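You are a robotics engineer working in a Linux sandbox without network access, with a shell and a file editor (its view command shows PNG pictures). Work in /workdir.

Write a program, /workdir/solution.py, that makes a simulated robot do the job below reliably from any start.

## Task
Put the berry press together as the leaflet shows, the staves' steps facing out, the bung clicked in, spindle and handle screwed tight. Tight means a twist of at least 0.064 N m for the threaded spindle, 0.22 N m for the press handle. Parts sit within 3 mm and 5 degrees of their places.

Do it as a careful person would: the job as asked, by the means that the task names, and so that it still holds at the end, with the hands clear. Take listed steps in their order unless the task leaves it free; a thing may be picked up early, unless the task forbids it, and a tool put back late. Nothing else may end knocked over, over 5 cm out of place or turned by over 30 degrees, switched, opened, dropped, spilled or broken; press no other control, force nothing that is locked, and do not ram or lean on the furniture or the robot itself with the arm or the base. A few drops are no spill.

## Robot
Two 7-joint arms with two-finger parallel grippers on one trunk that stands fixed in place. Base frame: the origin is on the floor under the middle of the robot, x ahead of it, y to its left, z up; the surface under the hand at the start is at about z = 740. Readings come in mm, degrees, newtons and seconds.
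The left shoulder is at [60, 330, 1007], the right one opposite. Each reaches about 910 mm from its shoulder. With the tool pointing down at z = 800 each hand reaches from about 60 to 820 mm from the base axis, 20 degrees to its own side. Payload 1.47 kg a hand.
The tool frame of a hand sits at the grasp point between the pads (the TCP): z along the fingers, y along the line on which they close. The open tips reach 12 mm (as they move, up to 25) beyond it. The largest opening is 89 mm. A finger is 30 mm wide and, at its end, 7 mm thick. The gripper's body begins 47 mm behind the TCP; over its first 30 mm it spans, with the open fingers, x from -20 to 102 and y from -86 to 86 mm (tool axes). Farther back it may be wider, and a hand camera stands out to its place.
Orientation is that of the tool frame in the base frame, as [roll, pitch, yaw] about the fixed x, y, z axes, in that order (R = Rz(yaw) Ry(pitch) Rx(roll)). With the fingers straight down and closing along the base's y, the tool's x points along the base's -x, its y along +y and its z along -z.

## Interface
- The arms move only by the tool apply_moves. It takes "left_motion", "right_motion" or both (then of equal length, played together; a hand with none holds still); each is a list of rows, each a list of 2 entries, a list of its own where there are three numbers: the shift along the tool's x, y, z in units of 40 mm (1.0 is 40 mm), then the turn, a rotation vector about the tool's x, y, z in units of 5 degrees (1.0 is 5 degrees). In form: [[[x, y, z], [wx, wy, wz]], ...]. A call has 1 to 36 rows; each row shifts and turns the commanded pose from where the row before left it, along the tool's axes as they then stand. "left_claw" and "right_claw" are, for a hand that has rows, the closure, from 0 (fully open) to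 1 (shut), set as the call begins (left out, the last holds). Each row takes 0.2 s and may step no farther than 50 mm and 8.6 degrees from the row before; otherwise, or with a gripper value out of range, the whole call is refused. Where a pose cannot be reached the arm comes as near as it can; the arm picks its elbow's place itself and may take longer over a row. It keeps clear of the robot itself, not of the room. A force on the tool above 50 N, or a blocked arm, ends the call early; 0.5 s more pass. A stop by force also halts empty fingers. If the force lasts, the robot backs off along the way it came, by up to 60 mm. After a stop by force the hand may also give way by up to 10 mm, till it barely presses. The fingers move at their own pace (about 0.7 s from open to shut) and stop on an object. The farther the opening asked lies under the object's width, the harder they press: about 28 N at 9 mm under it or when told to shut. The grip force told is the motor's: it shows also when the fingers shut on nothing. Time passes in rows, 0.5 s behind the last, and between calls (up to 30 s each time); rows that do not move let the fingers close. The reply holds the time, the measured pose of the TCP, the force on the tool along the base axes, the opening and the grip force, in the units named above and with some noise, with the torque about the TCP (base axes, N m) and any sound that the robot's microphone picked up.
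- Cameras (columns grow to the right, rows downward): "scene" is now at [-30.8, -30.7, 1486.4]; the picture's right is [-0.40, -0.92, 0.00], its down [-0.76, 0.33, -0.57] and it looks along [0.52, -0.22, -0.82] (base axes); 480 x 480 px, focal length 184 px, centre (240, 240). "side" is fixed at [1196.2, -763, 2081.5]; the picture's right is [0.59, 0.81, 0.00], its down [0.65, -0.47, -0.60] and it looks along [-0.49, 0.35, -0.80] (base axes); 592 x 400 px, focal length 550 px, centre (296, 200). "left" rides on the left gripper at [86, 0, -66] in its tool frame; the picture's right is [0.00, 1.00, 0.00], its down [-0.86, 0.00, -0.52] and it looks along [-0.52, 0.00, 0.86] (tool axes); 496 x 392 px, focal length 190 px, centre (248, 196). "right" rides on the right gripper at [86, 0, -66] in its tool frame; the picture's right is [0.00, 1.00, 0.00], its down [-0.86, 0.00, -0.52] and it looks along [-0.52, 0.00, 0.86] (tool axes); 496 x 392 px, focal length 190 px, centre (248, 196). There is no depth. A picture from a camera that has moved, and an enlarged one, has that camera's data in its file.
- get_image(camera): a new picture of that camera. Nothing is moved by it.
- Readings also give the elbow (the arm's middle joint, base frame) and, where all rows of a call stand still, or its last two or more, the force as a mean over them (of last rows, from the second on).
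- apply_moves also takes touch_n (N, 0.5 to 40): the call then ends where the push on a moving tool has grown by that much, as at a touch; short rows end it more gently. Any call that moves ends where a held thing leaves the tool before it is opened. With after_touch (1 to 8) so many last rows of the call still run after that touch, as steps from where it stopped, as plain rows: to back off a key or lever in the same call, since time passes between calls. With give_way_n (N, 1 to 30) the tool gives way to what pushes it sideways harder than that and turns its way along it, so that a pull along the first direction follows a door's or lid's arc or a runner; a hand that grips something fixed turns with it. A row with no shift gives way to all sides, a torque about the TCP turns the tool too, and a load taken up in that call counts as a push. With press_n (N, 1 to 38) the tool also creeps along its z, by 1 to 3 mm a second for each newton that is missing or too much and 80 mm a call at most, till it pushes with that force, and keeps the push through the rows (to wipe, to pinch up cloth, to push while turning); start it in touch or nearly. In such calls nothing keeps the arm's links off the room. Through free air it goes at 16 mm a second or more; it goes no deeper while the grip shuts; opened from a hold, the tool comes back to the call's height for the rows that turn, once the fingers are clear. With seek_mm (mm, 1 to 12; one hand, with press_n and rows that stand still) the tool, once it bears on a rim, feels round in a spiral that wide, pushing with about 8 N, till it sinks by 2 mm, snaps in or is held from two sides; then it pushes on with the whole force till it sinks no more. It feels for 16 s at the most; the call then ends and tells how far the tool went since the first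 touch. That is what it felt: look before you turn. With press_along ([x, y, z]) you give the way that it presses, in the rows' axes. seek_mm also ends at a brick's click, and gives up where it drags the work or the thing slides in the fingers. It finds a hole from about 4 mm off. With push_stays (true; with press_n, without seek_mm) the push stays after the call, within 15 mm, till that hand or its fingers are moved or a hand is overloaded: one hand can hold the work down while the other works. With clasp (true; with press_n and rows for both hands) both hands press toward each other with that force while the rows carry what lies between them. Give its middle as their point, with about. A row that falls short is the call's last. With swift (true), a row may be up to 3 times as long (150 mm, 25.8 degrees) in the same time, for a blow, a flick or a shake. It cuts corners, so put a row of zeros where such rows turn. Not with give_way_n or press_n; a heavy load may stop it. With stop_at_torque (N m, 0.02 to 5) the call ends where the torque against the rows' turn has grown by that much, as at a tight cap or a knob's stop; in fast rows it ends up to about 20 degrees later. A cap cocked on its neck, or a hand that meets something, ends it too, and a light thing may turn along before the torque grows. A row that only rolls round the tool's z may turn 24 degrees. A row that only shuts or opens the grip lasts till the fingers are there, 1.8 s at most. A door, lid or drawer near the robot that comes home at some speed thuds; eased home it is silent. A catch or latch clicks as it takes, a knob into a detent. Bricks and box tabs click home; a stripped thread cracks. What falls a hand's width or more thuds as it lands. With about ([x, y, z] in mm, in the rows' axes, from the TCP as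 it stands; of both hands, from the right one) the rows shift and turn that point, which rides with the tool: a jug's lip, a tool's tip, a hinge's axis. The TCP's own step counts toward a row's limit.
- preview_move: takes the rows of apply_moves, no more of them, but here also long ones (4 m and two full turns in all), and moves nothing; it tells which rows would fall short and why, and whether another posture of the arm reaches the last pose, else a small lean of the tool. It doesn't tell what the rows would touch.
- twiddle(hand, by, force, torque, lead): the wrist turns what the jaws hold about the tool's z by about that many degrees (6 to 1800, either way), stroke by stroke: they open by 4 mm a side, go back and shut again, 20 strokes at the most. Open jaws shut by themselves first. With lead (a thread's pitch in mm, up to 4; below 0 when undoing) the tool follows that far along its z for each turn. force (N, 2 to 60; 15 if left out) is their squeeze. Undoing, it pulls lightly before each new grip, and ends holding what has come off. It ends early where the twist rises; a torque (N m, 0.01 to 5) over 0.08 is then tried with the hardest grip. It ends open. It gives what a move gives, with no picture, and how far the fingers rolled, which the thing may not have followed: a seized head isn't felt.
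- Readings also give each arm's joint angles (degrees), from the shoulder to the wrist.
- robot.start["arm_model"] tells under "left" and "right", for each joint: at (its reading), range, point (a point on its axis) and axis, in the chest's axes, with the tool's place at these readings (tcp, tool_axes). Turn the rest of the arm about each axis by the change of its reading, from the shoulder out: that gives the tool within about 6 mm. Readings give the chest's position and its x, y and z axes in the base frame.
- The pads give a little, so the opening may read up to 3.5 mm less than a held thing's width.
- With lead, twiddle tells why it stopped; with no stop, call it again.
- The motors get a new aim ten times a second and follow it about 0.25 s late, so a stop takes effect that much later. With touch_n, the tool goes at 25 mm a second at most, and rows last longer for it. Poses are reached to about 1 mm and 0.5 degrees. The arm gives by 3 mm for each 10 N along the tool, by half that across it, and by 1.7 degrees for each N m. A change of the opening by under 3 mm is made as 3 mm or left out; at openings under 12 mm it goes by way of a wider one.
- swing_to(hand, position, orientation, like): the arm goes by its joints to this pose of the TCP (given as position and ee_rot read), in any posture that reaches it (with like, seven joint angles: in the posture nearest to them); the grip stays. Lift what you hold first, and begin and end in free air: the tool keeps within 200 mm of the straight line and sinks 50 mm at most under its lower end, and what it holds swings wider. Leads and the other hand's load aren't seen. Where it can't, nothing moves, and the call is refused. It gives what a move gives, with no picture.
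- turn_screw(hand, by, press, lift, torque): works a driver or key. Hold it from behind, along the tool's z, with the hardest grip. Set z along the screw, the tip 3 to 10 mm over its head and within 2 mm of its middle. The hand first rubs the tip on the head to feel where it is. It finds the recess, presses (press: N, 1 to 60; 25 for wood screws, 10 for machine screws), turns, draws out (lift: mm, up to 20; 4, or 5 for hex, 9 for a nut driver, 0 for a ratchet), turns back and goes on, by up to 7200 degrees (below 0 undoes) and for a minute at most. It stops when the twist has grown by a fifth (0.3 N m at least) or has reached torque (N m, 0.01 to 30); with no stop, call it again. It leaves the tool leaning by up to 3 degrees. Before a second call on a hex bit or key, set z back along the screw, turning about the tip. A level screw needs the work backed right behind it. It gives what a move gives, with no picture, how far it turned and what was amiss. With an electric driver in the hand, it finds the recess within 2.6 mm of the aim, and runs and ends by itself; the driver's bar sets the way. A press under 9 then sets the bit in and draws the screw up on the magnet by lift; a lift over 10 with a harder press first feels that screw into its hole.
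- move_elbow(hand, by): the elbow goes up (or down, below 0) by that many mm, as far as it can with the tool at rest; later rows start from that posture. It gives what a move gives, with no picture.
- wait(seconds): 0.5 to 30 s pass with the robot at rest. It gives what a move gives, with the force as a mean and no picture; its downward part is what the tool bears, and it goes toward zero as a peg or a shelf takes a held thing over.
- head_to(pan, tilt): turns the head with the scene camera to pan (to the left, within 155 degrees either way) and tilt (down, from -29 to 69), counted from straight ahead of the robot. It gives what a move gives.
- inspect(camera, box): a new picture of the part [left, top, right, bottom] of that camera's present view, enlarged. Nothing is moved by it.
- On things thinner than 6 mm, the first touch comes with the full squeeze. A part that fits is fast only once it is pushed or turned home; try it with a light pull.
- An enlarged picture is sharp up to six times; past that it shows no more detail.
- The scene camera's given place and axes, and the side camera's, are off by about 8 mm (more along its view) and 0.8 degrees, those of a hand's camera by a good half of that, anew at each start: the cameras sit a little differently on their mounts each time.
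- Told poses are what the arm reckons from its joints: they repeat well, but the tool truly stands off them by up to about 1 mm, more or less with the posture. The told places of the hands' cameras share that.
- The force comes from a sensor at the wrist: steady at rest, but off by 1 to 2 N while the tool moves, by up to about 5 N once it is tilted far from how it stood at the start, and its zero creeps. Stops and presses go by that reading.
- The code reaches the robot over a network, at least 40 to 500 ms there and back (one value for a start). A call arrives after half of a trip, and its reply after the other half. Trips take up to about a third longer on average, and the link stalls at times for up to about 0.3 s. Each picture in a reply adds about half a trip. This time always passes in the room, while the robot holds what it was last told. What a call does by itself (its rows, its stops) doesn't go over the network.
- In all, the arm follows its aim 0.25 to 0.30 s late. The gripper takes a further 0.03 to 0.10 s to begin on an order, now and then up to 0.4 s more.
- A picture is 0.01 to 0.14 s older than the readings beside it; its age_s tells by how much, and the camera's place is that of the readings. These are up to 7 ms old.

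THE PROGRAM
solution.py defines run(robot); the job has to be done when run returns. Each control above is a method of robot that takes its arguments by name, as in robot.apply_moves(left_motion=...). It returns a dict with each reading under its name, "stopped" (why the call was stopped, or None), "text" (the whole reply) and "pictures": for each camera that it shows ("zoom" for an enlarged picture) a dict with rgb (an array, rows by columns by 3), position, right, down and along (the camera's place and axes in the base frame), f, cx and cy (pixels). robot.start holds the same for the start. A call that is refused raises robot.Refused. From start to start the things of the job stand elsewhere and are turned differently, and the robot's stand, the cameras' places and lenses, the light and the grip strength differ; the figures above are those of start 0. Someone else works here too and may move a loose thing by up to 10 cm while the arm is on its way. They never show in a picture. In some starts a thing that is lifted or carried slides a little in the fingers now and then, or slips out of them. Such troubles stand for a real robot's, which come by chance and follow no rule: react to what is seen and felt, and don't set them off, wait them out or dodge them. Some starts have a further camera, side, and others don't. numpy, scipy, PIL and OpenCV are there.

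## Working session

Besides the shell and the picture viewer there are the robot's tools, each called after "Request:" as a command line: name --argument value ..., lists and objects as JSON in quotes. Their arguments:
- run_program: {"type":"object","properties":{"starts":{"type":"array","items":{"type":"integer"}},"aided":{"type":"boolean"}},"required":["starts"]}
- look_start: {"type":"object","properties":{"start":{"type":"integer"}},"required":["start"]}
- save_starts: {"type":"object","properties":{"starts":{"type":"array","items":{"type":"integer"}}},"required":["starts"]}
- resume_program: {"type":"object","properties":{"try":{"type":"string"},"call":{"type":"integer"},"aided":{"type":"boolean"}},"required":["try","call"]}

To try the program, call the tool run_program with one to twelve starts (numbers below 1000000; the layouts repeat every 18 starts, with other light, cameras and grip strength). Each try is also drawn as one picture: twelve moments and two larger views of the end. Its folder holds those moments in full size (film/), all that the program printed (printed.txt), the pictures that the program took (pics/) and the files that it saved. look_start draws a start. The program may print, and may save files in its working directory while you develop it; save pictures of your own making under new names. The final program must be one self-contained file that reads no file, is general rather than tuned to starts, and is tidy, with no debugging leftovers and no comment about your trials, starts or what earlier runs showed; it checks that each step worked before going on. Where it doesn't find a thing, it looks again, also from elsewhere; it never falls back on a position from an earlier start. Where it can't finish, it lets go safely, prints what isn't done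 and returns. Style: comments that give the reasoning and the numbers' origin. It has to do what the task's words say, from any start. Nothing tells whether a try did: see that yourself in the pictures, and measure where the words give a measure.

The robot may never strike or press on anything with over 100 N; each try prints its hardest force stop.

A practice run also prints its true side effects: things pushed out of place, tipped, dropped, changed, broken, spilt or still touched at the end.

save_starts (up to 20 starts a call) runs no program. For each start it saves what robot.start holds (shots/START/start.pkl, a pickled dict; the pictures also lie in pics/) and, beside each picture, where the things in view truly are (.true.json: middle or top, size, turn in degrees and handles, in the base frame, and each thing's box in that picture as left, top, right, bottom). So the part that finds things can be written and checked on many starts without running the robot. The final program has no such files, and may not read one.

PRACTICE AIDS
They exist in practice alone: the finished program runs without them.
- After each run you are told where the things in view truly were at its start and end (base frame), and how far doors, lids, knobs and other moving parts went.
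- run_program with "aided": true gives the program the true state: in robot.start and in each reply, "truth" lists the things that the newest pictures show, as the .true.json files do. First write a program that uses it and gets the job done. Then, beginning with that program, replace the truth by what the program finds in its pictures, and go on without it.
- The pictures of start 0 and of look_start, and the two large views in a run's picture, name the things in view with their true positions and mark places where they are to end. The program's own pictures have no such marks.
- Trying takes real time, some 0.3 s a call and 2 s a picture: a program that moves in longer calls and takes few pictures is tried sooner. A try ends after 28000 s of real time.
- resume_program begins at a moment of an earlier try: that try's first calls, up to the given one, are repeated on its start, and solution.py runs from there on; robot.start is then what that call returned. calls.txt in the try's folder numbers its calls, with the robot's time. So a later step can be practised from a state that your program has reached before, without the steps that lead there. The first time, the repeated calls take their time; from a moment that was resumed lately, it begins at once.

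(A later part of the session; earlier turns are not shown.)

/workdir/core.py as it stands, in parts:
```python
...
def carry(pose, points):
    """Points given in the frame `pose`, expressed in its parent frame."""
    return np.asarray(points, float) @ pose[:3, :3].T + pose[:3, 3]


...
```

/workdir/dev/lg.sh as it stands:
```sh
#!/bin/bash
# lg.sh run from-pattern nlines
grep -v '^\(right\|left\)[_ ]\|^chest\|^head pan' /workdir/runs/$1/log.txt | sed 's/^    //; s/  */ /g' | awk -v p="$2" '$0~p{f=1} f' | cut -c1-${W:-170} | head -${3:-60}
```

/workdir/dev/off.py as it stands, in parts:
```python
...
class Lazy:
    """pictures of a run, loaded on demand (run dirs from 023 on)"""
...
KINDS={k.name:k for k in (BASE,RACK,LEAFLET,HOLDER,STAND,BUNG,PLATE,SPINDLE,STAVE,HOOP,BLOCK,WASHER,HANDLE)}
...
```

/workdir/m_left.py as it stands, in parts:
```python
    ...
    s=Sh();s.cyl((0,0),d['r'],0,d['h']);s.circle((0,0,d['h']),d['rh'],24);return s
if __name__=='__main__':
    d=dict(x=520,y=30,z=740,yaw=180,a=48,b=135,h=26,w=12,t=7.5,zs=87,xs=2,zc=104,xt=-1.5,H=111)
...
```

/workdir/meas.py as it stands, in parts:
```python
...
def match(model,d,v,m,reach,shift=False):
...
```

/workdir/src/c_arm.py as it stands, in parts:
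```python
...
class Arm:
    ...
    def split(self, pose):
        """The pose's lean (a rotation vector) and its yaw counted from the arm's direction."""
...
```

```bash
cd /workdir && dev/lg.sh 023_start115 "===== stave 6" 50; echo; dev/lg.sh 023_start119 "===== stave 4" 50
```

```text
[71] ===== stave 6 898.1
[71] pick stave [596.5 167.89 798.3 ] right grip 36 cost 5.61 2.5 direct yaw [35. 0.57 0. ] 49.23
[72] sight 0.8 [ 0.69 -1.38 -0. ] 0.42
[72] lookalike stave [0.8, 0.61]
[72] gripped 14.9 [-1.6 -1.1 0.7] [1.06 0.62]
Setback in fitting stave 6: the fingers did not get the stave.
[84] lookalike stave [0.49, 0.47]
[84] find stave [0.4, 0.79] [596.6 167.17 799.18] [ -1.49 -1.13 -177.94]
[84] pick stave [596.6 167.17 799.18] right grip 36 cost 5.45 2.5 direct yaw [34.24 2.07 0. ] 50.11
[85] sight 0.72 [ 0.26 -1.75 -0. ] 2.31
[85] lookalike stave [0.72, 0.53]
[85] gripped 9.2 [-0.1 -0.6 0.3] [0.26 0.24]
[85] deliver [506.41 54.22 845.3 ] 13.28 [17.5 30.31 0. ] 109.28
[86] held 0.78 [ 0.64 -0.61 -1.86] [ 0.9 -0.74 0.13]
[86] set down 0.58 [-0.1 0. 0.6]
[86] pick stave [490.14 60.14 792.3 ] right grip 29 cost 0.36 1.97 direct yaw [0. 0. 0.] 107.7
[87] sight 0.87 [-0.84 -0.54 0. ] 0.16
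[87] lookalike stave [0.87, 0.7]
[87] gripped 8.9 [0.1 0. 0.6] [0.29 0.15]
[87] deliver seat 1.97 [-0. -0. -0.] 266.37
[88] held 0.71 [ 0.04 0.21 -0.89] [-0.27 0.54 -0.92]
[89] press 0.86 [ 504.59 -148.93 740. ] 0.1
[90] press 0.84 [ 504.42 -149.73 740. ] 0.07
[90] insert [0. 0.] 18.9 [ 0.1 -0.3 1. ] [ 0.22 -0.37]
[90] insert [1.4 0. ] 20.0 [ 0.1 -0.4 0.3] [0.82 0.03]
[90] insert [0.7 1.2] 20.3 [ 0.1 -0.5 0.4] [0.72 1.13]
[90] insert [-0.7 1.2] 20.1 [ 0.2 -0.1 0.7] [-0.28 1.33]
[90] insert [-1.4 0. ] 19.9 [ 0.3 -0.4 0.1] [-1.08 0.63]
[90] insert [-0.7 -1.2] 14.8 [ 0.4 -0.1 0.2] [-0.28 -0.97]
[90] pushed 0.3 [1.7 2. 2. ]
[91] seated stave 0.8 5.75 0.27 [-1.05 0.1 -0.65]
[91] ===== stave 7 1075.6
[91] pick stave [648.04 114.86 798.3 ] right grip 36 cost 4.65 3.65 direct yaw [35. 0.44 0. ] 54.83
[92] sight 0.79 [ 0.17 -1.38 -0. ] 0.07
[92] lookalike stave [0.79, 0.6]
[92] gripped 14.9 [-1.5 -1.1 0.9] [0.86 0.64]
Setback in fitting stave 7: the fingers did not get the stave.
[104] lookalike stave [0.32, 0.28]
[104] find stave [0.22, 0.75] [648.33 114.42 799.8 ] [ -0.91 -0.98 -178.72]
[104] pick stave [648.33 114.42 799.8 ] right grip 36 cost 4.68 3.65 direct yaw [34.36 1.28 0. ] 55.23
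[105] sight 0.77 [ 0.4 -2.66 0. ] 2.44
[105] lookalike stave [0.77, 0.58]
[105] gripped 9.2 [-0.1 -0.5 0.3] [0.64 0.48]
[105] deliver [479.02 73.41 845.3 ] 13.28 [-30.31 -17.5 -0. ] 256.09
[106] held 0.77 [ 1.49 -0.15 -0.16] [ 0.29 -1.39 0.37]
[106] set down 0.86 [ 0.2 -0.1 0.9]
[106] pick stave [490.14 60.14 792.3 ] right grip 0 cost 0.51 1.85 direct yaw [0. 0. 0.] 77.73
[107] sight 0.86 [ 1.99 -1.74 0. ] 0.4
[107] lookalike stave [0.86, 0.7]
[107] gripped 9.2 [-0.2 0.2 0.4] [0.67 0.44]

[70] ===== stave 4 780.2
[70] pick stave [531.2 29.92 798.3 ] right grip 29 cost 4.47 1.66 direct yaw [ 0. -0. 0.] 41.64
[71] sight 0.79 [ 0.02 -0.99 0. ] 0.09
[71] lookalike stave [0.78, 0.61]
[71] gripped 9.3 [0. 0. 0.] [0.25 0.17]
[71] deliver seat 1.66 [-0. 0. 0.] 204.08
[72] held 0.76 [1.78 0.32 2.66] [ 0.25 -0.06 -0.31]
[73] press 0.85 [ 455.74 -199.2 740. ] 0.0
[74] press 0.87 [ 455.05 -199.38 740. ] -0.06
[74] insert [0. 0.] 23.7 [-0.5 -0.4 0.5] [-1.1 -0.3]
[74] insert [1.4 0. ] 5.9 [ 0.8 0.4 -0.8] [2. 0.3]
[74] pushed 4.0 [0.5 0.7 4.6]
[74] insert [0.7 1.2] 4.1 [-0.3 -0.5 -0.4] [0.5 1.6]
[74] pushed 4.1 [ 0.7 -0.3 -0.7]
[74] insert [-0.7 1.2] 22.7 [ 0.3 0.4 -0.6] [-0. 1.3]
[74] insert [-1.4 0. ] 24.0 [-0.4 -0.3 -0.1] [-0.9 0.3]
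[74] insert [-0.7 -1.2] 24.3 [-0.4 -0.5 0.5] [-1.1 -1.6]
[74] insert [ 0.7 -1.2] 23.8 [-0.5 -0.2 0. ] [ 0.8 -1.3]
[74] insert [2.8 0. ] 23.3 [-0.7 0. -0.4] [2.5 0. ]
[74] insert [2.3 1.6] 23.4 [-1.2 -1.3 0.5] [2.3 1.4]
[74] insert [0.9 2.7] 22.5 [-0.1 -1.3 -0.8] [0.5 2.4]
[74] insert [-0.9 2.7] 20.8 [ 0.9 -0.4 -0.9] [-0.6 2.7]
[74] insert [-2.3 1.6] 23.7 [1.4 0.1 0.9] [-1.7 1.3]
[74] insert [-2.8 0. ] 24.0 [-1. -0.7 0.3] [-2.6 -0.9]
[74] insert [-2.3 -1.6] 23.8 [-0.3 -0.2 0.8] [-3.1 -2.3]
[74] insert [-0.9 -2.7] 24.0 [-0.9 -0.2 0.1] [-0.3 -3.2]
[74] insert [ 0.9 -2.7] 24.0 [-1.2 0.2 0.1] [ 1.7 -3.1]
[74] insert [ 2.3 -1.6] 23.9 [-0.8 -0.8 1.3] [ 1.8 -1.8]
Setback in fitting stave 4: stave 4 would not enter its seat.
[86] deliver seat 1.77 [-0.17 -0.19 -0. ] 203.89
[87] held 0.78 [-0.61 -0.1 2.56] [ 0.64 -0.43 0.73]
[88] press 0.86 [ 455.6 -199.02 740. ] -0.06
[89] press 0.86 [ 455.29 -199.34 740. ] -0.15
[89] insert [0. 0.] 23.71 [-0.6 -0.7 0.1] [0.44 0.22]
[89] insert [1.4 0. ] 23.61 [-0.8 0.2 0.1] [1.14 0.12]
[89] insert [0.7 1.2] 3.81 [-0.8 -0.7 0. ] [0.94 1.72]
[89] pushed 3.81 [-0.3 -0.3 0.1]
[90] seated stave 0.82 5.44 1.39 [0.4 0.32 0.5 ]
[90] ===== stave 5 944.1
[90] pick stave [492.53 93.19 798.3 ] right grip 0 cost 0.17 3.84 direct yaw [-0. 0. 0.] 214.65
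[91] sight 0.76 [ 0.15 -0.54 0. ] 0.61
[91] lookalike stave [0.76, 0.59]
[91] gripped 9.3 [-0.6 -0.3 -0.1] [0.39 0.26]
[91] deliver seat 3.84 [ 0. -0. 0.] 57.35
[92] held 0.79 [-0.4 -0.49 1.72] [ 0.08 -0.11 0.34]
[93] press 0.8 [ 455.2 -200.61 740. ] -0.02
[94] press 0.85 [ 454.76 -200.44 740. ] -0.03
[94] insert [0. 0.] 21.5 [-0.9 -0.1 -0.5] [0.15 0.34]
[94] insert [1.4 0. ] 23.1 [-0.4 -0.4 -0.6] [ 1.85 -0.76]
[94] insert [0.7 1.2] 22.5 [-0.7 -0.4 -0.1] [0.95 2.04]
```

```bash
cd /workdir && for r in 113 118 120 121; do echo "== $r"; grep -n -A22 "\] short" runs/023_start$r/log.txt | grep -v "position\|ee_rot\|force\|torque\|width\|chest\|head pan\|elbow:" | cut -c1-230 | sed 's/^[0-9]*[-:] *//' | grep "short\|joint\|reach\|Setback\|pick\|deliver" | head -24; done
```

```text
== 113
[-1] short [ 42.8  120.21] hand out of reach, approached as far as the arm can: row 11 (row 11: the arm would meet the robot's body; short by 2.0 mm and 7.0 degrees)
right joints allow a turn about the tool's z of: [0.0, -360.0]
[23] short [35.39 23.79] dth: 88.8
right_joint angles: [-28.4, -31.9, -6.4, 126.4, -3.3, 85.2, -83.5]
left joints allow a turn about the tool's z of: [340.0, -20.0]
Setback in fitting the bung: the left arm fell short of its aim.
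[23] deliver [371.33 -23.9  783.52] 10.74 [33.81  9.06  0.  ] 153.66
[23] short [33.29 27.08] dth: 88.8
right_joint angles: [-28.4, -31.9, -6.4, 126.4, -3.3, 85.2, -83.5]
left joints allow a turn about the tool's z of: [340.0, -10.0]
Setback in fitting the bung: the left arm fell short of its aim.
[23] deliver [335.7  -81.84 783.52] 10.82 [ 30.31 -17.5    0.  ] 116.2
[23] short [24.96 32.19] dth: 88.8
right_joint angles: [-28.4, -31.8, -6.4, 126.4, -3.3, 85.2, -83.5]
left joints allow a turn about the tool's z of: [310.0, -40.0]
Setback in fitting the bung: the left arm fell short of its aim.
[23] deliver [340.67 -23.9  783.52] 10.88 [33.81 -9.06  0.  ] 126.58
[24] pick bung [346.  -4. 758.] right grip 0 cost 0.02 0.5 direct yaw [0. 0. 0.] 176.26
[24] short [574.87  65.57] dth: 88.8
right_joint angles: [-28.4, -31.9, -6.4, 126.4, -3.3, 85.2, -83.5]
left joints allow a turn about the tool's z of: [290.0, -50.0]
[25] deliver seat 0.5 [0. 0. 0.] 175.3
[29] pick plate [ 402.07 -513.07  757.  ] right grip 0 cost 0.17 0.43 direct yaw [-0.  0.  0.] 214.92
[158] short [172.87  12.05] th: 18.0
== 118
[17] short [11.99  0.33] hed as far as the arm can: row 13 (row 13: the arm would meet the other arm; short by 12.0 mm and 0.0 degrees)
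right joints allow a turn about the tool's z of: [0.0, 0.0]
Setback in fitting the bung: the right arm fell short of its aim.
[17] pick bung [333.27  96.57 748.55] left grip 6 cost 2.11 23.14 [378.   116.   766.82] yaw [0. 0. 0.] 201.61
[23] deliver [378.   116.   766.82] 23.14 [-0.  0.  0.] 243.94
[24] pick bung [378.   116.   748.55] right grip 5 cost 2.13 10.62 [328.3   93.84 783.52] yaw [ 27.5  -47.63   0.  ] 154.33
== 120
[24] short [201.29  13.56]  out of reach, approached as far as the arm can: row 13 (row 13: the arm would meet the robot's body; short by 19.0 mm and 3.0 degrees)
right joints allow a turn about the tool's z of: [200.0, -30.0]
Setback in fitting the bung: the right arm fell short of its aim.
[24] pick bung [476.   -54.   748.55] left grip 5 cost 2.22 11.02 [450.67 -13.9  783.52] yaw [ -0. -55.  -0.] 224.52
[25] deliver [450.67 -13.9  783.52] 11.02 [33.81 -9.06  0.  ] 116.36
[26] pick bung [456.   6. 758.] right grip 0 cost 0.1 0.51 direct yaw [-0.  0.  0.] 199.69
[27] deliver seat 0.51 [-0.  0.  0.] 177.58
== 121
[78] short [21.26 45.86] idth: 0.0
right_joint angles: [109.3, 35.8, -156.5, 126.5, 13.4, 86.9, -102.1]
left joints allow a turn about the tool's z of: [0.0, -20.0]
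Setback in fitting the bung: the left arm fell short of its aim.
[78] deliver [332.67 -13.9  783.52] 11.15 [33.81 -9.06  0.  ] 126.59
[78] short [132.68  38.27] dth: 0.0
right_joint angles: [109.3, 35.8, -156.5, 126.5, 13.4, 86.9, -102.1]
left joints allow a turn about the tool's z of: [0.0, -360.0]
Setback in fitting the bung: the left arm fell short of its aim.
[78] deliver [323.43  -8.57 783.52] 11.2 [ 24.75 -24.75   0.  ] 97.11
[78] short [125.71  34.95] dth: 0.0
right_joint angles: [109.3, 35.8, -156.5, 126.5, 13.4, 86.9, -102.1]
left joints allow a turn about the tool's z of: [0.0, -360.0]
Setback in fitting the bung: the left arm fell short of its aim.
[78] deliver [363.43 -68.57 783.52] 11.45 [ 24.75 -24.75   0.  ] 97.72
[78] short [95.16 34.56] dth: 0.0
right_joint angles: [109.3, 35.8, -156.5, 126.5, 13.4, 86.9, -102.1]
left joints allow a turn about the tool's z of: [0.0, -360.0]
Setback in fitting the bung: the left arm fell short of its aim.
[78] deliver [318.1    0.67 783.52] 11.76 [  9.06 -33.81   0.  ] 66.91
[78] short [125.78  52.53] dth: 0.0
right_joint angles: [109.3, 35.8, -156.5, 126.5, 13.4, 86.9, -102.1]
left joints allow a turn about the tool's z of: [0.0, -360.0]
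Setback in fitting the bung: the left arm fell short of its aim.
```

```bash
cd /workdir; dev/lg.sh 023_start121 "pick bung .* 758" 70 | grep -v "find \|lookalike"
```

```text
[79] pick bung [ 318. -154. 758.] right grip 0 cost 0.02 0.53 direct yaw [-0. 0. 0.] 175.7
[79] short [663.76 100.11] h: 0.0
[80] sight 0.68 [3.01 1.73 0. ] 0.0
[80] gripped 16.1 [-0.7 -0.6 0.3] [1.01 0.37]
[80] deliver seat 0.53 [-0. 0. 0.] 187.32
[80] short [132.35 20.07] dth: 16.1
[81] held 0.66 [-0.98 -0.82 3.76] [ 0.27 -2.94 -0.08]
[82] press 0.87 [ 455.26 -199.96 740. ] 0.01
[83] press 0.85 [ 455.17 -199.92 740. ] 0.05
[83] insert [0. 0.] -0.65 [-1.1 -0.2 0.9] [ 0.54 -0.25]
[84] seated bung 0.77 -0.38 2.44 [ 0.1 -2.09 0. ]
[84] short [132.12 20.07] idth: 0.0
[84] top 2.8 [-0.8 -0.1 0.4]
[84] click 10 [ 372.6 -199.6 826. ] [-2.6 -2.1 9.7] []
[84] click 18 [ 374.2 -199.2 826.1] [-4.4 -2.3 17.7] []
[84] click 25 [ 375. -198.6 826. ] [-5.7 -2.6 24.9] []
[84] click 30 [ 376. -198.1 826.2] [-6.7 -2.6 30.1] []
[84] click 34 [ 377. -197.8 826.3] [-6.7 -2.5 34.5] []
[84] click 38 [ 377.7 -197.4 826.2] [-6.1 -2.7 38.7] []
Setback in fitting the bung: the bung did not click in.
[84] short [132.34 20.07] idth: 0.0
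[88] short [132.07 19.95] dth: 0.0
[92] short [132.22 19.95] dth: 0.0
[96] pick bung [ 376.36 -199.7 778.93] right grip 0 cost 0.81 0.53 direct yaw [-1. 0.6 0. ] 170.6
[96] short [131.97 19.75] width: 0.0
[97] sight 0.67 [0.06 0.99 0. ] 0.0
[97] gripped 16.7 [-0.7 -0.1 0.1] [0.62 0.46]
[97] deliver seat 0.53 [-0. 0. 0.] 187.44
[97] short [131.48 19.84] dth: 16.7
[98] held 0.71 [ 1.45 -0.41 -0.74] [ 0.17 -2.52 -1.09]
[99] press 0.87 [ 455.01 -199.96 740. ] 0.0
[100] press 0.86 [ 455.1 -199.84 740. ] 0.01
[100] insert [0. 0.] -1.11 [-0.8 -0.4 0. ] [0.25 0.29]
[101] seated bung 0.79 -0.22 2.32 [-0.08 -2.17 -0. ]
[101] short [131.64 19.69] width: 0.0
[101] top 2.7 [-1.1 -0.3 0.6]
[101] click 10 [ 373.1 -199.5 825.9] [-2.8 -0.6 9. ] []
[101] click 18 [ 375.2 -198.7 826.1] [-4.1 -1.2 18.8] []
[101] click 25 [ 376. -198.2 826.2] [-4.3 -1.8 23.8] []
[101] click 30 [ 376.7 -197.9 826. ] [-4.7 -1.6 28.5] []
[101] click 34 [ 378.5 -197.4 826.2] [-4.1 -0.6 32.3] []
[101] click 38 [ 380.7 -196.4 826.4] [-2.7 -0.2 35.6] []
Setback in fitting the bung: the bung did not click in.
[101] short [131.53 19.65] idth: 0.0
[105] short [130.54 19.62] idth: 0.0
[109] short [128.96 19.65] dth: 0.0
[113] pick bung [ 374.99 -199.6 779.34] right grip 0 cost 0.79 0.53 direct yaw [-0.14 0.94 0. ] 172.68
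[113] short [128.52 19.53] idth: 0.0
[114] sight 0.7 [0.49 1.01 0. ] 0.0
[114] gripped 16.7 [-1.1 -0.2 -0.1] [0.91 0.12]
[114] deliver seat 0.53 [-0. 0. 0.] 187.38
[114] short [128.13 19.01] th: 16.7
[115] held 0.72 [ 0.78 -0.4 -1.59] [ 1.21 -2.01 -0.29]
[116] press 0.87 [ 455.19 -199.76 740. ] 0.02
[117] press 0.86 [ 455.31 -199.78 740. ] 0.02
[117] insert [0. 0.] -1.68 [-0.5 0.3 1. ] [-0.41 -0.12]
[118] seated bung 0.75 -0.6 2.43 [ 0.11 -1.8 0.01]
[118] short [126.33 18.97] 0.0
[118] top 2.7 [-1.2 0.1 0.4]
[118] click 10 [ 374. -199.2 825.9] [-3. -0.9 9.8] []
[118] click 18 [ 374.9 -198.7 826. ] [-3.9 -1. 16.9] []
[118] click 25 [ 376.4 -198.3 826.2] [-5.6 -1.1 24.4] []
[118] click 30 [ 376.9 -198.2 825.9] [-5.8 -1.6 29.1] []
[118] click 34 [ 379.1 -197.4 826.2] [-4.8 -2. 33.1] []
[118] click 38 [ 381.1 -195.8 825.9] [-3.7 -0.3 38.6] []
Setback in fitting the bung: the bung did not click in.
```

```bash
cd /workdir && dev/lg.sh 023_start122 "===== the bung" 75 | grep -v "lookalike"; dev/lg.sh 023_start120 "===== the plate" 12
```

```text
[17] ===== the bung 43.2
[17] pick bung [374.95 125.45 748.55] right grip 11 cost 2.36 23.58 [416. 146. 766.82] yaw [-0. 0. 0.] 137.52
[18] sight 0.7 [ 1.89 -0.78 0. ] 0.05
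[18] gripped 0.0 [ 0.2 -0.1 -0.1] [0.55 0.38]
Setback in fitting the bung: the fingers did not get the bung.
[30] find bung [0.51] [450.19 186.25 748.55] [-10.46 89.56 10.46]
[30] pick bung [450.19 186.25 748.55] right grip 6 cost 10.24 23.39 [416. 226. 766.82] yaw [ 0. -0. 0.] 320.41
[31] sight 0.75 [-0.71 -0.32 0. ] 2.18
[31] gripped 16.0 [ 0.2 -0.4 0.1] [1.38 0.28]
[31] deliver [416. 226. 766.82] 23.39 [-0. 0. 0.] 212.63
[32] held 0.64 [-3.37 -0.51 -1.58] [0.92 2.3 0.23]
[32] set down -0.31 [ 0.3 -0.1 0.7]
[32] pick bung [416. 226. 748.55] right grip 5 cost 2.17 11.0 [398.16 236.3 783.52] yaw [55. -0. 0.] 213.87
[33] sight 0.71 [-1.46 1.57 0. ] 0.6
[33] gripped 16.0 [ 0. -0.1 0.2] [0.34 0.34]
[33] deliver [398.16 236.3 783.52] 11.0 [-17.5 -30.31 -0. ] 270.84
[34] held 0.72 [1.91 0.28 1.63] [-0.16 -2.43 1.82]
[34] set down 1.47 [-0.1 0.5 0.7]
[34] pick bung [416. 226. 758.] right grip 0 cost 0.01 0.53 direct yaw [-0. 0. 0.] 182.63
[35] sight 0.64 [1.67 0.64 0. ] 0.0
[35] gripped 16.0 [ 0.3 -0.1 0.4] [0.5 0.17]
[35] deliver seat 0.53 [-0. 0. 0.] 187.36
[36] held 0.62 [ 0.2 0.56 -0.79] [-0.32 -1.41 -1.86]
[37] press 0.87 [ 455.64 -200.64 740. ] 0.04
[38] press 0.85 [ 455.43 -200.8 740. ] 0.01
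[38] insert [0. 0.] -0.67 [-0.2 0.1 0.8] [0.03 0.03]
[39] seated bung 0.75 0.88 1.02 [-0.02 -1.33 0. ]
[39] top -0.2 [0. 0.1 0.5]
[39] click 10 [ 373.3 -200.2 822.7] [-2.2 -1.4 10.3] []
[39] click 18 [ 374.3 -199.8 822.6] [-3.8 -2.3 18.8] []
[39] click 25 [ 373.4 -200.1 821.5] [-7.2 -3.6 22.4] ['snap']
[39] ===== the plate 265.5
[39] pick plate [ 373.38 -407.24 757. ] right grip 0 cost 0.39 0.36 direct yaw [ 0. -0. 0.] 101.5
[40] sight 0.86 [0.59 0.15 0. ] 0.24
[40] gripped 30.8 [ 0.1 -0.2 0.3] [0.32 0.51]
[40] deliver seat 0.36 [-0. 0. 0.] 251.91
[41] held 0.84 [-0.62 -0.65 2.86] [-0.19 0.13 -0.02]
[42] press 0.88 [ 454.73 -200.37 740. ] 0.0
[43] press 0.9 [ 454.44 -200.76 740. ] 0.02
[43] insert [0. 0.] 36.5 [-0.1 0.4 0.8] [-0.02 -0.57]
[43] insert [1.4 0. ] 36.4 [ 0.2 -0.4 2.1] [ 1.38 -0.47]
[43] insert [0.7 1.2] 6.9 [-0.1 0.1 0.3] [1.08 2.03]
[43] pushed 6.7 [-0.3 0. 0.6]
[43] insert [-0.7 1.2] 33.6 [ 1.9 1.9 -0.9] [-0.52 1.73]
[43] insert [-1.4 0. ] 34.3 [ 0.6 0.5 -0.5] [-0.62 1.13]
[43] insert [-0.7 -1.2] 34.3 [ 0.5 0.2 -0.3] [-0.32 0.43]
[43] insert [ 0.7 -1.2] 33.6 [ 0. 0.7 -0.3] [0.08 0.03]
[43] insert [2.8 0. ] 32.9 [ 0. 0.2 -0.4] [1.08 0.73]
[43] insert [2.3 1.6] 33.1 [-3.2 1.5 -0.4] [1.98 2.23]
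[43] insert [0.9 2.7] 27.8 [ 0. -0.2 -0.7] [1.38 2.43]
[43] pushed 20.2 [-0.9 -0.7 1.1]
[43] insert [-0.9 2.7] 29.4 [ 0.8 -0.4 -0.7] [-1.12 2.33]
[43] insert [-2.3 1.6] 34.6 [ 2.6 0.3 -0.4] [-1.12 2.13]
[43] insert [-2.8 0. ] 35.5 [ 0.4 -0.2 -0.7] [-2.02 1.03]
[43] insert [-2.3 -1.6] 34.5 [ 0.3 0.2 -0.6] [-1.42 -0.67]
[43] insert [-0.9 -2.7] 34.6 [ 0.3 0.1 -0.6] [-0.62 -0.87]
[43] insert [ 0.9 -2.7] 33.3 [ 0. -0.2 -0.2] [ 0.48 -1.57]
[43] insert [ 2.3 -1.6] 33.2 [-0.4 -0.2 -0.4] [ 1.88 -0.67]
Setback in fitting the plate: the plate would not enter its seat.
[55] deliver seat 0.36 [-0.13 0.19 0. ] 252.09
[56] held 0.82 [-1.35 0.24 5.85] [ 0.1 5.09 -0.06]
[57] press 0.88 [ 454.68 -200.38 740. ] 0.02
[58] press 0.89 [ 454.61 -200.82 740. ] 0.05
[58] insert [0. 0.] 9.97 [-0.2 0.1 0.9] [0.07 0.6 ]
[58] pushed 10.17 [-0.6 0. 1.2]
[58] lost 0.0 [ 455. -198.3 819.8] e tool's z of: [240.0, -110.0]
stopped in row 3 (right hand): the force on the tool changed by as much as was asked; the commanded pose now lies on the row's line, as far along as the tool got
Setback in fitting the plate: the plate has slipped out of the fingers.
[70] find plate [0.34, 0.85, 0.85] [ 454.81 -200.95 778.63] [ -0.61 1.45 -89.86]
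[70] pick plate [ 454.81 -200.95 778.63] right grip 0 cost 0.36 0.36 direct yaw [0.53 1.31 0. ] 252.09
[71] sight 0.83 [0.64 0.93 0. ] 0.06
[31] ===== the plate 328.3
[31] pick plate [ 382.64 -440.3 757. ] right grip 0 cost 0.27 0.38 direct yaw [0. 0. 0.] 125.7
[32] sight 0.82 [-0.1 -0.69 0. ] 0.0
[32] gripped 0.0 [0.5 0. 0.1] [0.19 0.34]
Setback in fitting the plate: the fingers did not get the plate.
[44] find plate [0.74] [ 400.94 -527.46 757. ] [ 0. 0. 109.59]
[44] pick plate [ 400.94 -527.46 757. ] right grip 0 cost 0.2 0.38 direct yaw [0. 0. 0.] 139.67
[45] sight 0.82 [ 0.2 -0.41 0. ] 0.29
[45] gripped 30.8 [ 0.4 -0.3 0.1] [0.37 0.2 ]
[45] deliver seat 0.38 [-0. 0. 0.] 255.37
[46] held 0.77 [-0.68 -0.05 0.41] [0.19 0.3 0.14]
[47] press 0.86 [ 555.87 -200.25 740. ] -0.1
```

```bash
cd /workdir/dev && cat > t_held.py <<'E'
from off import *
import re
core.trace=lambda *a:None
# list of held pictures with truth
out=[]
for r in sorted(glob.glob('/workdir/runs/023_*')):
    L=Lazy(r)
    for line in open(r+'/log.txt'):
        m=re.match(r'\s+\[(\d+)\] held',line)
        if not m: continue
        i=int(m.group(1))
        if i>=len(L.raw): continue
        raw=L.raw[i]
        held=[(n,p) for n,p,h in raw['things'] if h=='hand']
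        n,p=held[0]
        mid=carry(p,KINDS[n].middle)
        tr=raw['truth']
        out.append((r,i,n,mid,tr,line))
print(out[3][4] if out[3][4] is None else str(out[3][4])[:1500])
E
python3 t_held.py
```

```text
[{'name': 'oak stave', 'centre': [391.0, 158.0, 798.0], 'size': [15.0, 24.0, 105.0], 'yaw': 174.0, 'tilt': 0, 'foot_top_z': [746.0, 851.0]}, {'name': 'oak stave', 'centre': [384.0, 104.0, 798.0], 'size': [15.0, 24.0, 105.0], 'yaw': 174.0, 'tilt': 0, 'foot_top_z': [746.0, 851.0]}, {'name': 'oak stave', 'centre': [378.0, 51.0, 798.0], 'size': [15.0, 24.0, 105.0], 'yaw': 174.0, 'tilt': 0, 'foot_top_z': [746.0, 851.0]}, {'name': 'oak stave', 'centre': [372.0, -3.0, 798.0], 'size': [15.0, 24.0, 105.0], 'yaw': 174.0, 'tilt': 0, 'foot_top_z': [746.0, 851.0]}, {'name': 'oak stave', 'centre': [366.0, -57.0, 798.0], 'size': [15.0, 24.0, 105.0], 'yaw': 174.0, 'tilt': 0, 'foot_top_z': [746.0, 851.0]}, {'name': 'oak stave', 'centre': [440.0, 152.0, 798.0], 'size': [15.0, 24.0, 105.0], 'yaw': 174.0, 'tilt': 0, 'foot_top_z': [746.0, 851.0]}, {'name': 'oak stave', 'centre': [434.0, 99.0, 798.0], 'size': [15.0, 24.0, 105.0], 'yaw': 174.0, 'tilt': 0, 'foot_top_z': [746.0, 851.0]}, {'name': 'oak stave', 'centre': [428.0, 45.0, 798.0], 'size': [15.0, 24.0, 105.0], 'yaw': 174.0, 'tilt': 0, 'foot_top_z': [746.0, 851.0]}, {'name': 'oak stave', 'centre': [422.0, -9.0, 798.0], 'size': [15.0, 24.0, 105.0], 'yaw': 174.0, 'tilt': 0, 'foot_top_z': [746.0, 851.0]}, {'name': 'oak stave', 'centre': [416.0, -62.0, 798.0], 'size': [15.0, 24.0, 105.0], 'yaw': 174.0, 'tilt': 0, 'foot_top_z': [746.0, 851.0]}, {'name': 'steel hoop', 'centre': [467.0, -511.0, 748.0], 'size': [176.0, 121.0, 17.0], 'yaw': 6.0, 'tilt
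```

```bash
cd /workdir/dev && cat > t_held.py <<'E'
from off import *
import re
core.trace=lambda *a:None
NAMES={'stave':'stave','plate':'plate','hoop':'hoop','block':'block','washer':'washer','spindle':'spindle'}
def cases(pattern='023_*'):
  for r in sorted(glob.glob('/workdir/runs/'+pattern)):
    L=Lazy(r)
    for line in open(r+'/log.txt'):
        m=re.match(r'\s+\[(\d+)\] held',line)
        if not m: continue
        i=int(m.group(1))
        if i>=len(L.raw): continue
        raw=L.raw[i]
        n,p=[(n,p) for n,p,h in raw['things'] if h=='hand'][0]
        mid=carry(p,KINDS[n].middle)
        c=[t for t in raw['truth'] or [] if n in t['name']]
        t=min(c,key=lambda t:np.linalg.norm(mid-t['centre'])) if c else None
        if t and np.linalg.norm(mid-t['centre'])>40: t=None
        yield r,L,i,n,p,t,line
if __name__=='__main__':
  last=None
  for r,L,i,n,p,t,line in cases():
    if t is None: continue
    if r!=last: print(r[-8:]);last=r
    d=L.raw[i]['tool'][:3,:3].T@(t['centre']-carry(p,KINDS[n].middle))
    print(i,n[:3],np.round(d,0).astype(int),t['tilt'],re.sub(r'\s+',' ',line.split('held')[1])[:26],end=' | ' if 0 else '\n')
E
python3 t_held.py | awk 'NR<=140' | paste - - | cut -c1-150
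```

```text
start109	28 pla [0 0 1] 0  0.81 [ 2.04 -0.1 0.58] [-
33 spi [-1  0 -1] 1  0.79 [ 1.36 0.37 -0.3 ] [	37 sta [-1  1  1] 0  0.77 [ 0.57 0.33 -0.16] [
42 sta [ 0 -1  0] 1  0.78 [-1.05 0.13 0.64] [ 	47 sta [0 0 0] 0  0.75 [-0.01 -0.26 0.08] [
52 sta [ 0  0 -1] 0  0.75 [ 1.23 -0.65 -1.24] 	57 sta [-2  0  0] 0  0.79 [-0.57 0.54 -0.74] [
62 sta [-1  0  0] 1  0.8 [-1.35 -0.32 0.27] [-	67 sta [-1 -1 -1] 0  0.78 [-1.03 -0.5 -1.13] [
72 sta [-1 -1  0] 1  0.79 [-0.69 -1.08 0.18] [	77 sta [-1  0  1] 0  0.75 [ 1.64 -0.44 -0.79] 
82 sta [-1  0  0] 0  0.7 [ 0.93 0.15 -0.51] [ 	87 hoo [-1  0  0] 0  0.78 [0.28 0.87 0.68] [-0
93 blo [-1 -1 -1] 1  0.81 [-0.66 -1. -1.66] [-	102 blo [-2  0  0] 0  0.86 [-0.56 -1.71 -0.99] 
104 blo [-1  1  0] 0  0.79 [ 1.11 0.35 -0.6 ] [	108 was [0 0 0] 0  0.76 [ 1.51 0.02 -0.69] [
start110	31 pla [-2 -1  0] 0  0.83 [-0.78 0.12 -0.57] [
36 spi [-2 -1  0] 0  0.8 [-0.51 0.02 -0.5 ] [0	65 spi [2 0 6] 1  0.69 [ 2.48 -0.07 -0.93] 
80 spi [-1 -1  5] 0  0.7 [-0.25 -0.46 0.06] [-	95 spi [-4  0  4] 4  0.69 [-1.78 0.67 -0.97] [
110 spi [0 0 4] 1  0.67 [ 0.66 -0.57 -0.19] 	start111
60 pla [0 0 3] 0  0.78 [1.01 0.33 3.68] [0.	65 spi [-1 -1  0] 0  0.8 [-0.37 0.32 1.63] [ 0
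start112	31 pla [ 0 -1  0] 0  0.83 [ 0.49 0.36 -0.15] [
36 spi [-1  0 -1] 0  0.81 [ 0.05 0.62 -0.69] [	40 sta [-1  0 -1] 0  0.8 [ 0.02 0.42 -2.09] [-
45 sta [0 0 0] 0  0.81 [ 1.69 0.1 -2.14] [0	47 sta [-1  0 -1] 0  0.78 [-0.52 -0.74 -1.75] 
52 sta [1 0 0] 0  0.82 [ 1.9 0.48 -2.08] [ 	54 sta [0 0 0] 0  0.8 [ 1.47 -0.54 -1.4 ] [
59 sta [0 0 0] 0  0.81 [ 1.15 0.08 -2.02] [	61 sta [-1  1 -1] 0  0.76 [ 0.77 -0.2 -2.31] [
66 sta [0 0 0] 0  0.82 [ 1.5 0.21 -2.1 ] [ 	68 sta [-1  0  0] 0  0.74 [ 0.3 0.47 -0.6 ] [0
73 sta [-1  0  2] 1  0.76 [ 1.5 0.5 -1.21] [ 0	78 sta [0 0 0] 1  0.82 [-1.04 -0.04 -0.89] 
80 sta [-1  1 -1] 0  0.72 [ 0.45 -0.9 2.75] [-	85 sta [1 0 0] 0  0.83 [ 0.86 0.12 -0.82] [
87 sta [-1  0  0] 1  0.81 [ 0.04 -0.24 -0.84] 	92 sta [1 0 0] 0  0.82 [-0.86 -0.23 -1.43] 
94 sta [-2  0  0] 0  0.75 [-0.31 -0.18 -0.48] 	99 sta [ 0  0 -1] 0  0.82 [-0.88 0.2 -1.47] [ 
101 sta [-1  0  0] 0  0.76 [ 0.63 0.49 -1.85] [	106 hoo [0 0 0] 0  0.89 [0.57 0.43 0.53] [0.
112 blo [-1  0  0] 0  0.86 [ 1.45 -0.66 -1.55] 	116 blo [-1  0  0] 0  0.81 [ 0.51 0.59 -1.73] [
120 was [-1  0  0] 0  0.77 [ 0.58 0.37 -1.54] [	start113
31 pla [-1  0  1] 1  0.82 [-1.35 0.21 0.03] [ 	36 spi [0 0 0] 0  0.78 [-0.03 0.72 0.19] [0
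40 sta [ 0  0 -1] 0  0.8 [ 0.55 -0.22 -2.57] [	45 sta [-1  1  0] 0  0.8 [ 0.55 0.21 -1.31] [-
50 sta [0 0 0] 0  0.8 [ 0.85 0.41 -2.15] [0	55 sta [-1  1  0] 0  0.79 [ 0.56 0.36 -2.29] [
60 sta [ 1 -1 -1] 0  0.79 [ 1.15 -0.46 -1.75] 	65 sta [1 0 0] 0  0.81 [ 1.61 -0.14 -1.18] 
70 sta [0 0 6] 0  0.75 [0.24 0.21 1.52] [-0	85 sta [-3  0  6] 3  0.77 [-0.43 0.39 0.2 ] [-
100 sta [-4  0  9] 4  0.75 [-1.19 -0.06 -1.76] 	115 sta [-1  0  9] 4  0.73 [ 1.88 -0.24 2.15] [
130 sta [-3  0  9] 2  0.73 [-1.44 0.08 1.56] [-	145 sta [-8  1 11] 9  0.81 [-0.76 0.13 9.68] [-
150 sta [0 1 2] 0  0.8 [0.79 0.79 1.41] [-0.	155 sta [1 1 0] 0  0.8 [ 1.02 0.64 -2.06] [0
160 sta [1 1 0] 0  0.73 [ 1.58 0.66 -1.79] [	191 hoo [-2  1  0] 0  0.87 [-1.47 -0.57 -1.55] 
197 blo [0 0 4] 0  0.85 [1.36 0.58 1.78] [-0	201 blo [0 0 0] 0  0.86 [-0.18 0.44 -1.44] [
203 blo [0 0 0] 1  0.85 [ 0.21 0.54 -1.64] [	207 was [-2  0 -1] 0  0.84 [-1.28 0.16 -1.99] [
start114	46 pla [-2  0  0] 0  0.8 [-0.95 0.66 -0.5 ] [-
51 spi [-1  0 -1] 0  0.79 [-0.2 0.78 0.1 ] [-0	start115
33 pla [-1  0 -1] 0  0.8 [ 0.51 0.09 -2.2 ] [-	38 spi [ 0  0 -1] 1  0.79 [ 0.46 -0.23 -0.16] 
42 sta [ 0  0 -1] 1  0.77 [-0.44 -0.1 -1.3 ] [	47 sta [0 0 0] 0  0.78 [-0.13 -1.06 -2.36] 
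52 sta [-1 -1 -1] 0  0.82 [-0.63 -0.8 -1.33] [	54 sta [ 0  0 -1] 0  0.77 [ 1.25 -0.79 -2.28] 
59 sta [ 0 -1  0] 0  0.82 [ 1.07 -0.48 -2.1 ] 	61 sta [1 0 0] 0  0.78 [ 0.84 -0.49 -0.65] 
66 sta [ 0  0 -1] 1  0.82 [ 0.62 -0.67 -3.06] 	68 sta [-1  0  1] 0  0.72 [ 1.34 -0.39 -1.95] 
86 sta [-1  0  1] 1  0.78 [ 0.64 -0.61 -1.86] 	88 sta [0 0 0] 0  0.71 [ 0.04 0.21 -0.89] [
106 sta [-1  0  2] 1  0.77 [ 1.49 -0.15 -0.16] 	108 sta [0 1 1] 0  0.78 [-0.38 -0.94 -1.34] 
113 sta [ 0  0 -1] 1  0.84 [ 1.28 0.17 -3.02] [	115 sta [-1  1  0] 0  0.77 [-0.21 -0.74 -0.72] 
120 sta [-1  0  0] 0  0.81 [-1.4 -0.12 -0.34] [	122 sta [-1  1  0] 1  0.77 [ 1.29 -0.57 -2.88] 
127 sta [0 0 1] 0  0.84 [ 0.58 0.16 -1.93] [	129 sta [0 1 0] 0  0.75 [ 1. -0.05 -1.37] [-
134 hoo [-1  0 -1] 0  0.85 [ 1.14 0.08 -0.74] [	139 blo [ 0  1 -1] 0  0.82 [ 0.5 -0.84 -2.23] [
143 blo [-2  0  0] 1  0.8 [ 0.69 -0.4 -1.87] [ 	147 was [-1  0  1] 0  0.81 [ 0.27 -0.32 -1.24] 
start118	33 pla [-1  0  0] 0  0.81 [-1.83 -0.02 -0.51] 
38 spi [ 0  0 -1] 0  0.81 [-0.61 0.3 -0.99] [0	42 sta [-2  0  0] 1  0.81 [ 0.03 0.09 -1.65] [
47 sta [-1  0  0] 0  0.79 [ 0.18 0.84 -1.05] [	52 sta [-2  0  0] 0  0.78 [ 0.15 0.83 -1.35] [
57 sta [-1  0  0] 0  0.79 [ 0.68 0.88 -2.18] [	62 sta [0 1 0] 0  0.8 [ 1.92 0.19 -0.91] [ 
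67 sta [ 1  0 -1] 0  0.81 [ 2.29 0.46 -1.8 ] [	72 sta [1 0 0] 0  0.79 [ 1.41 0.89 -0.89] [
77 sta [0 0 1] 0  0.8 [ 1.52 0.79 -1.04] [-	82 sta [0 0 0] 0  0.79 [ 1.11 0.77 -1.21] [
87 sta [ 1 -1  0] 0  0.79 [ 0.95 0.05 -0.59] [	92 hoo [0 0 0] 0  0.89 [-1.24 0.32 -0.16] [
97 blo [-1  0  0] 0  0.82 [ 0.62 0.8 -1.93] [-	101 blo [ 1 -1  0] 0  0.8 [ 1.47 0.21 -1.8 ] [-
105 was [-1 -1  1] 0  0.79 [-1.13 0.09 -0.33] [	start119
48 pla [-1  0  0] 1  0.8 [ 0.43 0.3 -0.88] [-0	53 spi [-1  0 -1] 0  0.79 [-0.1 0.72 -0.88] [-
57 sta [-2  1  0] 0  0.76 [-0.11 0.46 -0.74] [	62 sta [-1  0  1] 0  0.78 [-0.57 0.32 -0.28] [
67 sta [0 0 0] 0  0.74 [ 1.21 0.02 -1.88] [	72 sta [0 0 4] 0  0.76 [1.78 0.32 2.66] [ 0
87 sta [-3  0  4] 1  0.78 [-0.61 -0.1 2.56] [ 	92 sta [0 0 2] 0  0.79 [-0.4 -0.49 1.72] [ 
97 sta [-1  0  7] 0  0.7 [-0.24 -0.51 3.94] [-	102 sta [0 1 2] 0  0.74 [ 0.31 -0.34 1.92] [
107 sta [-1  0  4] 1  0.81 [1.92 0.48 2.48] [-0	109 sta [-1  0 -1] 0  0.77 [ 0.47 -0.04 -0.84] 
114 sta [-1  0  0] 0  0.82 [ 2.04 0.78 -2.21] [	116 sta [-1  1 -1] 0  0.78 [ 2.13 0.31 -2.29] [
121 sta [ 0  0 -1] 0  0.81 [ 2.44 0.71 -1.75] [	123 sta [ 0  0 -1] 0  0.69 [ 0.43 0.75 -1.16] [
128 hoo [-1  1  0] 0  0.8 [ 0.84 0.62 -2.47] [-	133 blo [-1  0  0] 1  0.78 [ 0.55 -0.52 -2.02] 
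```

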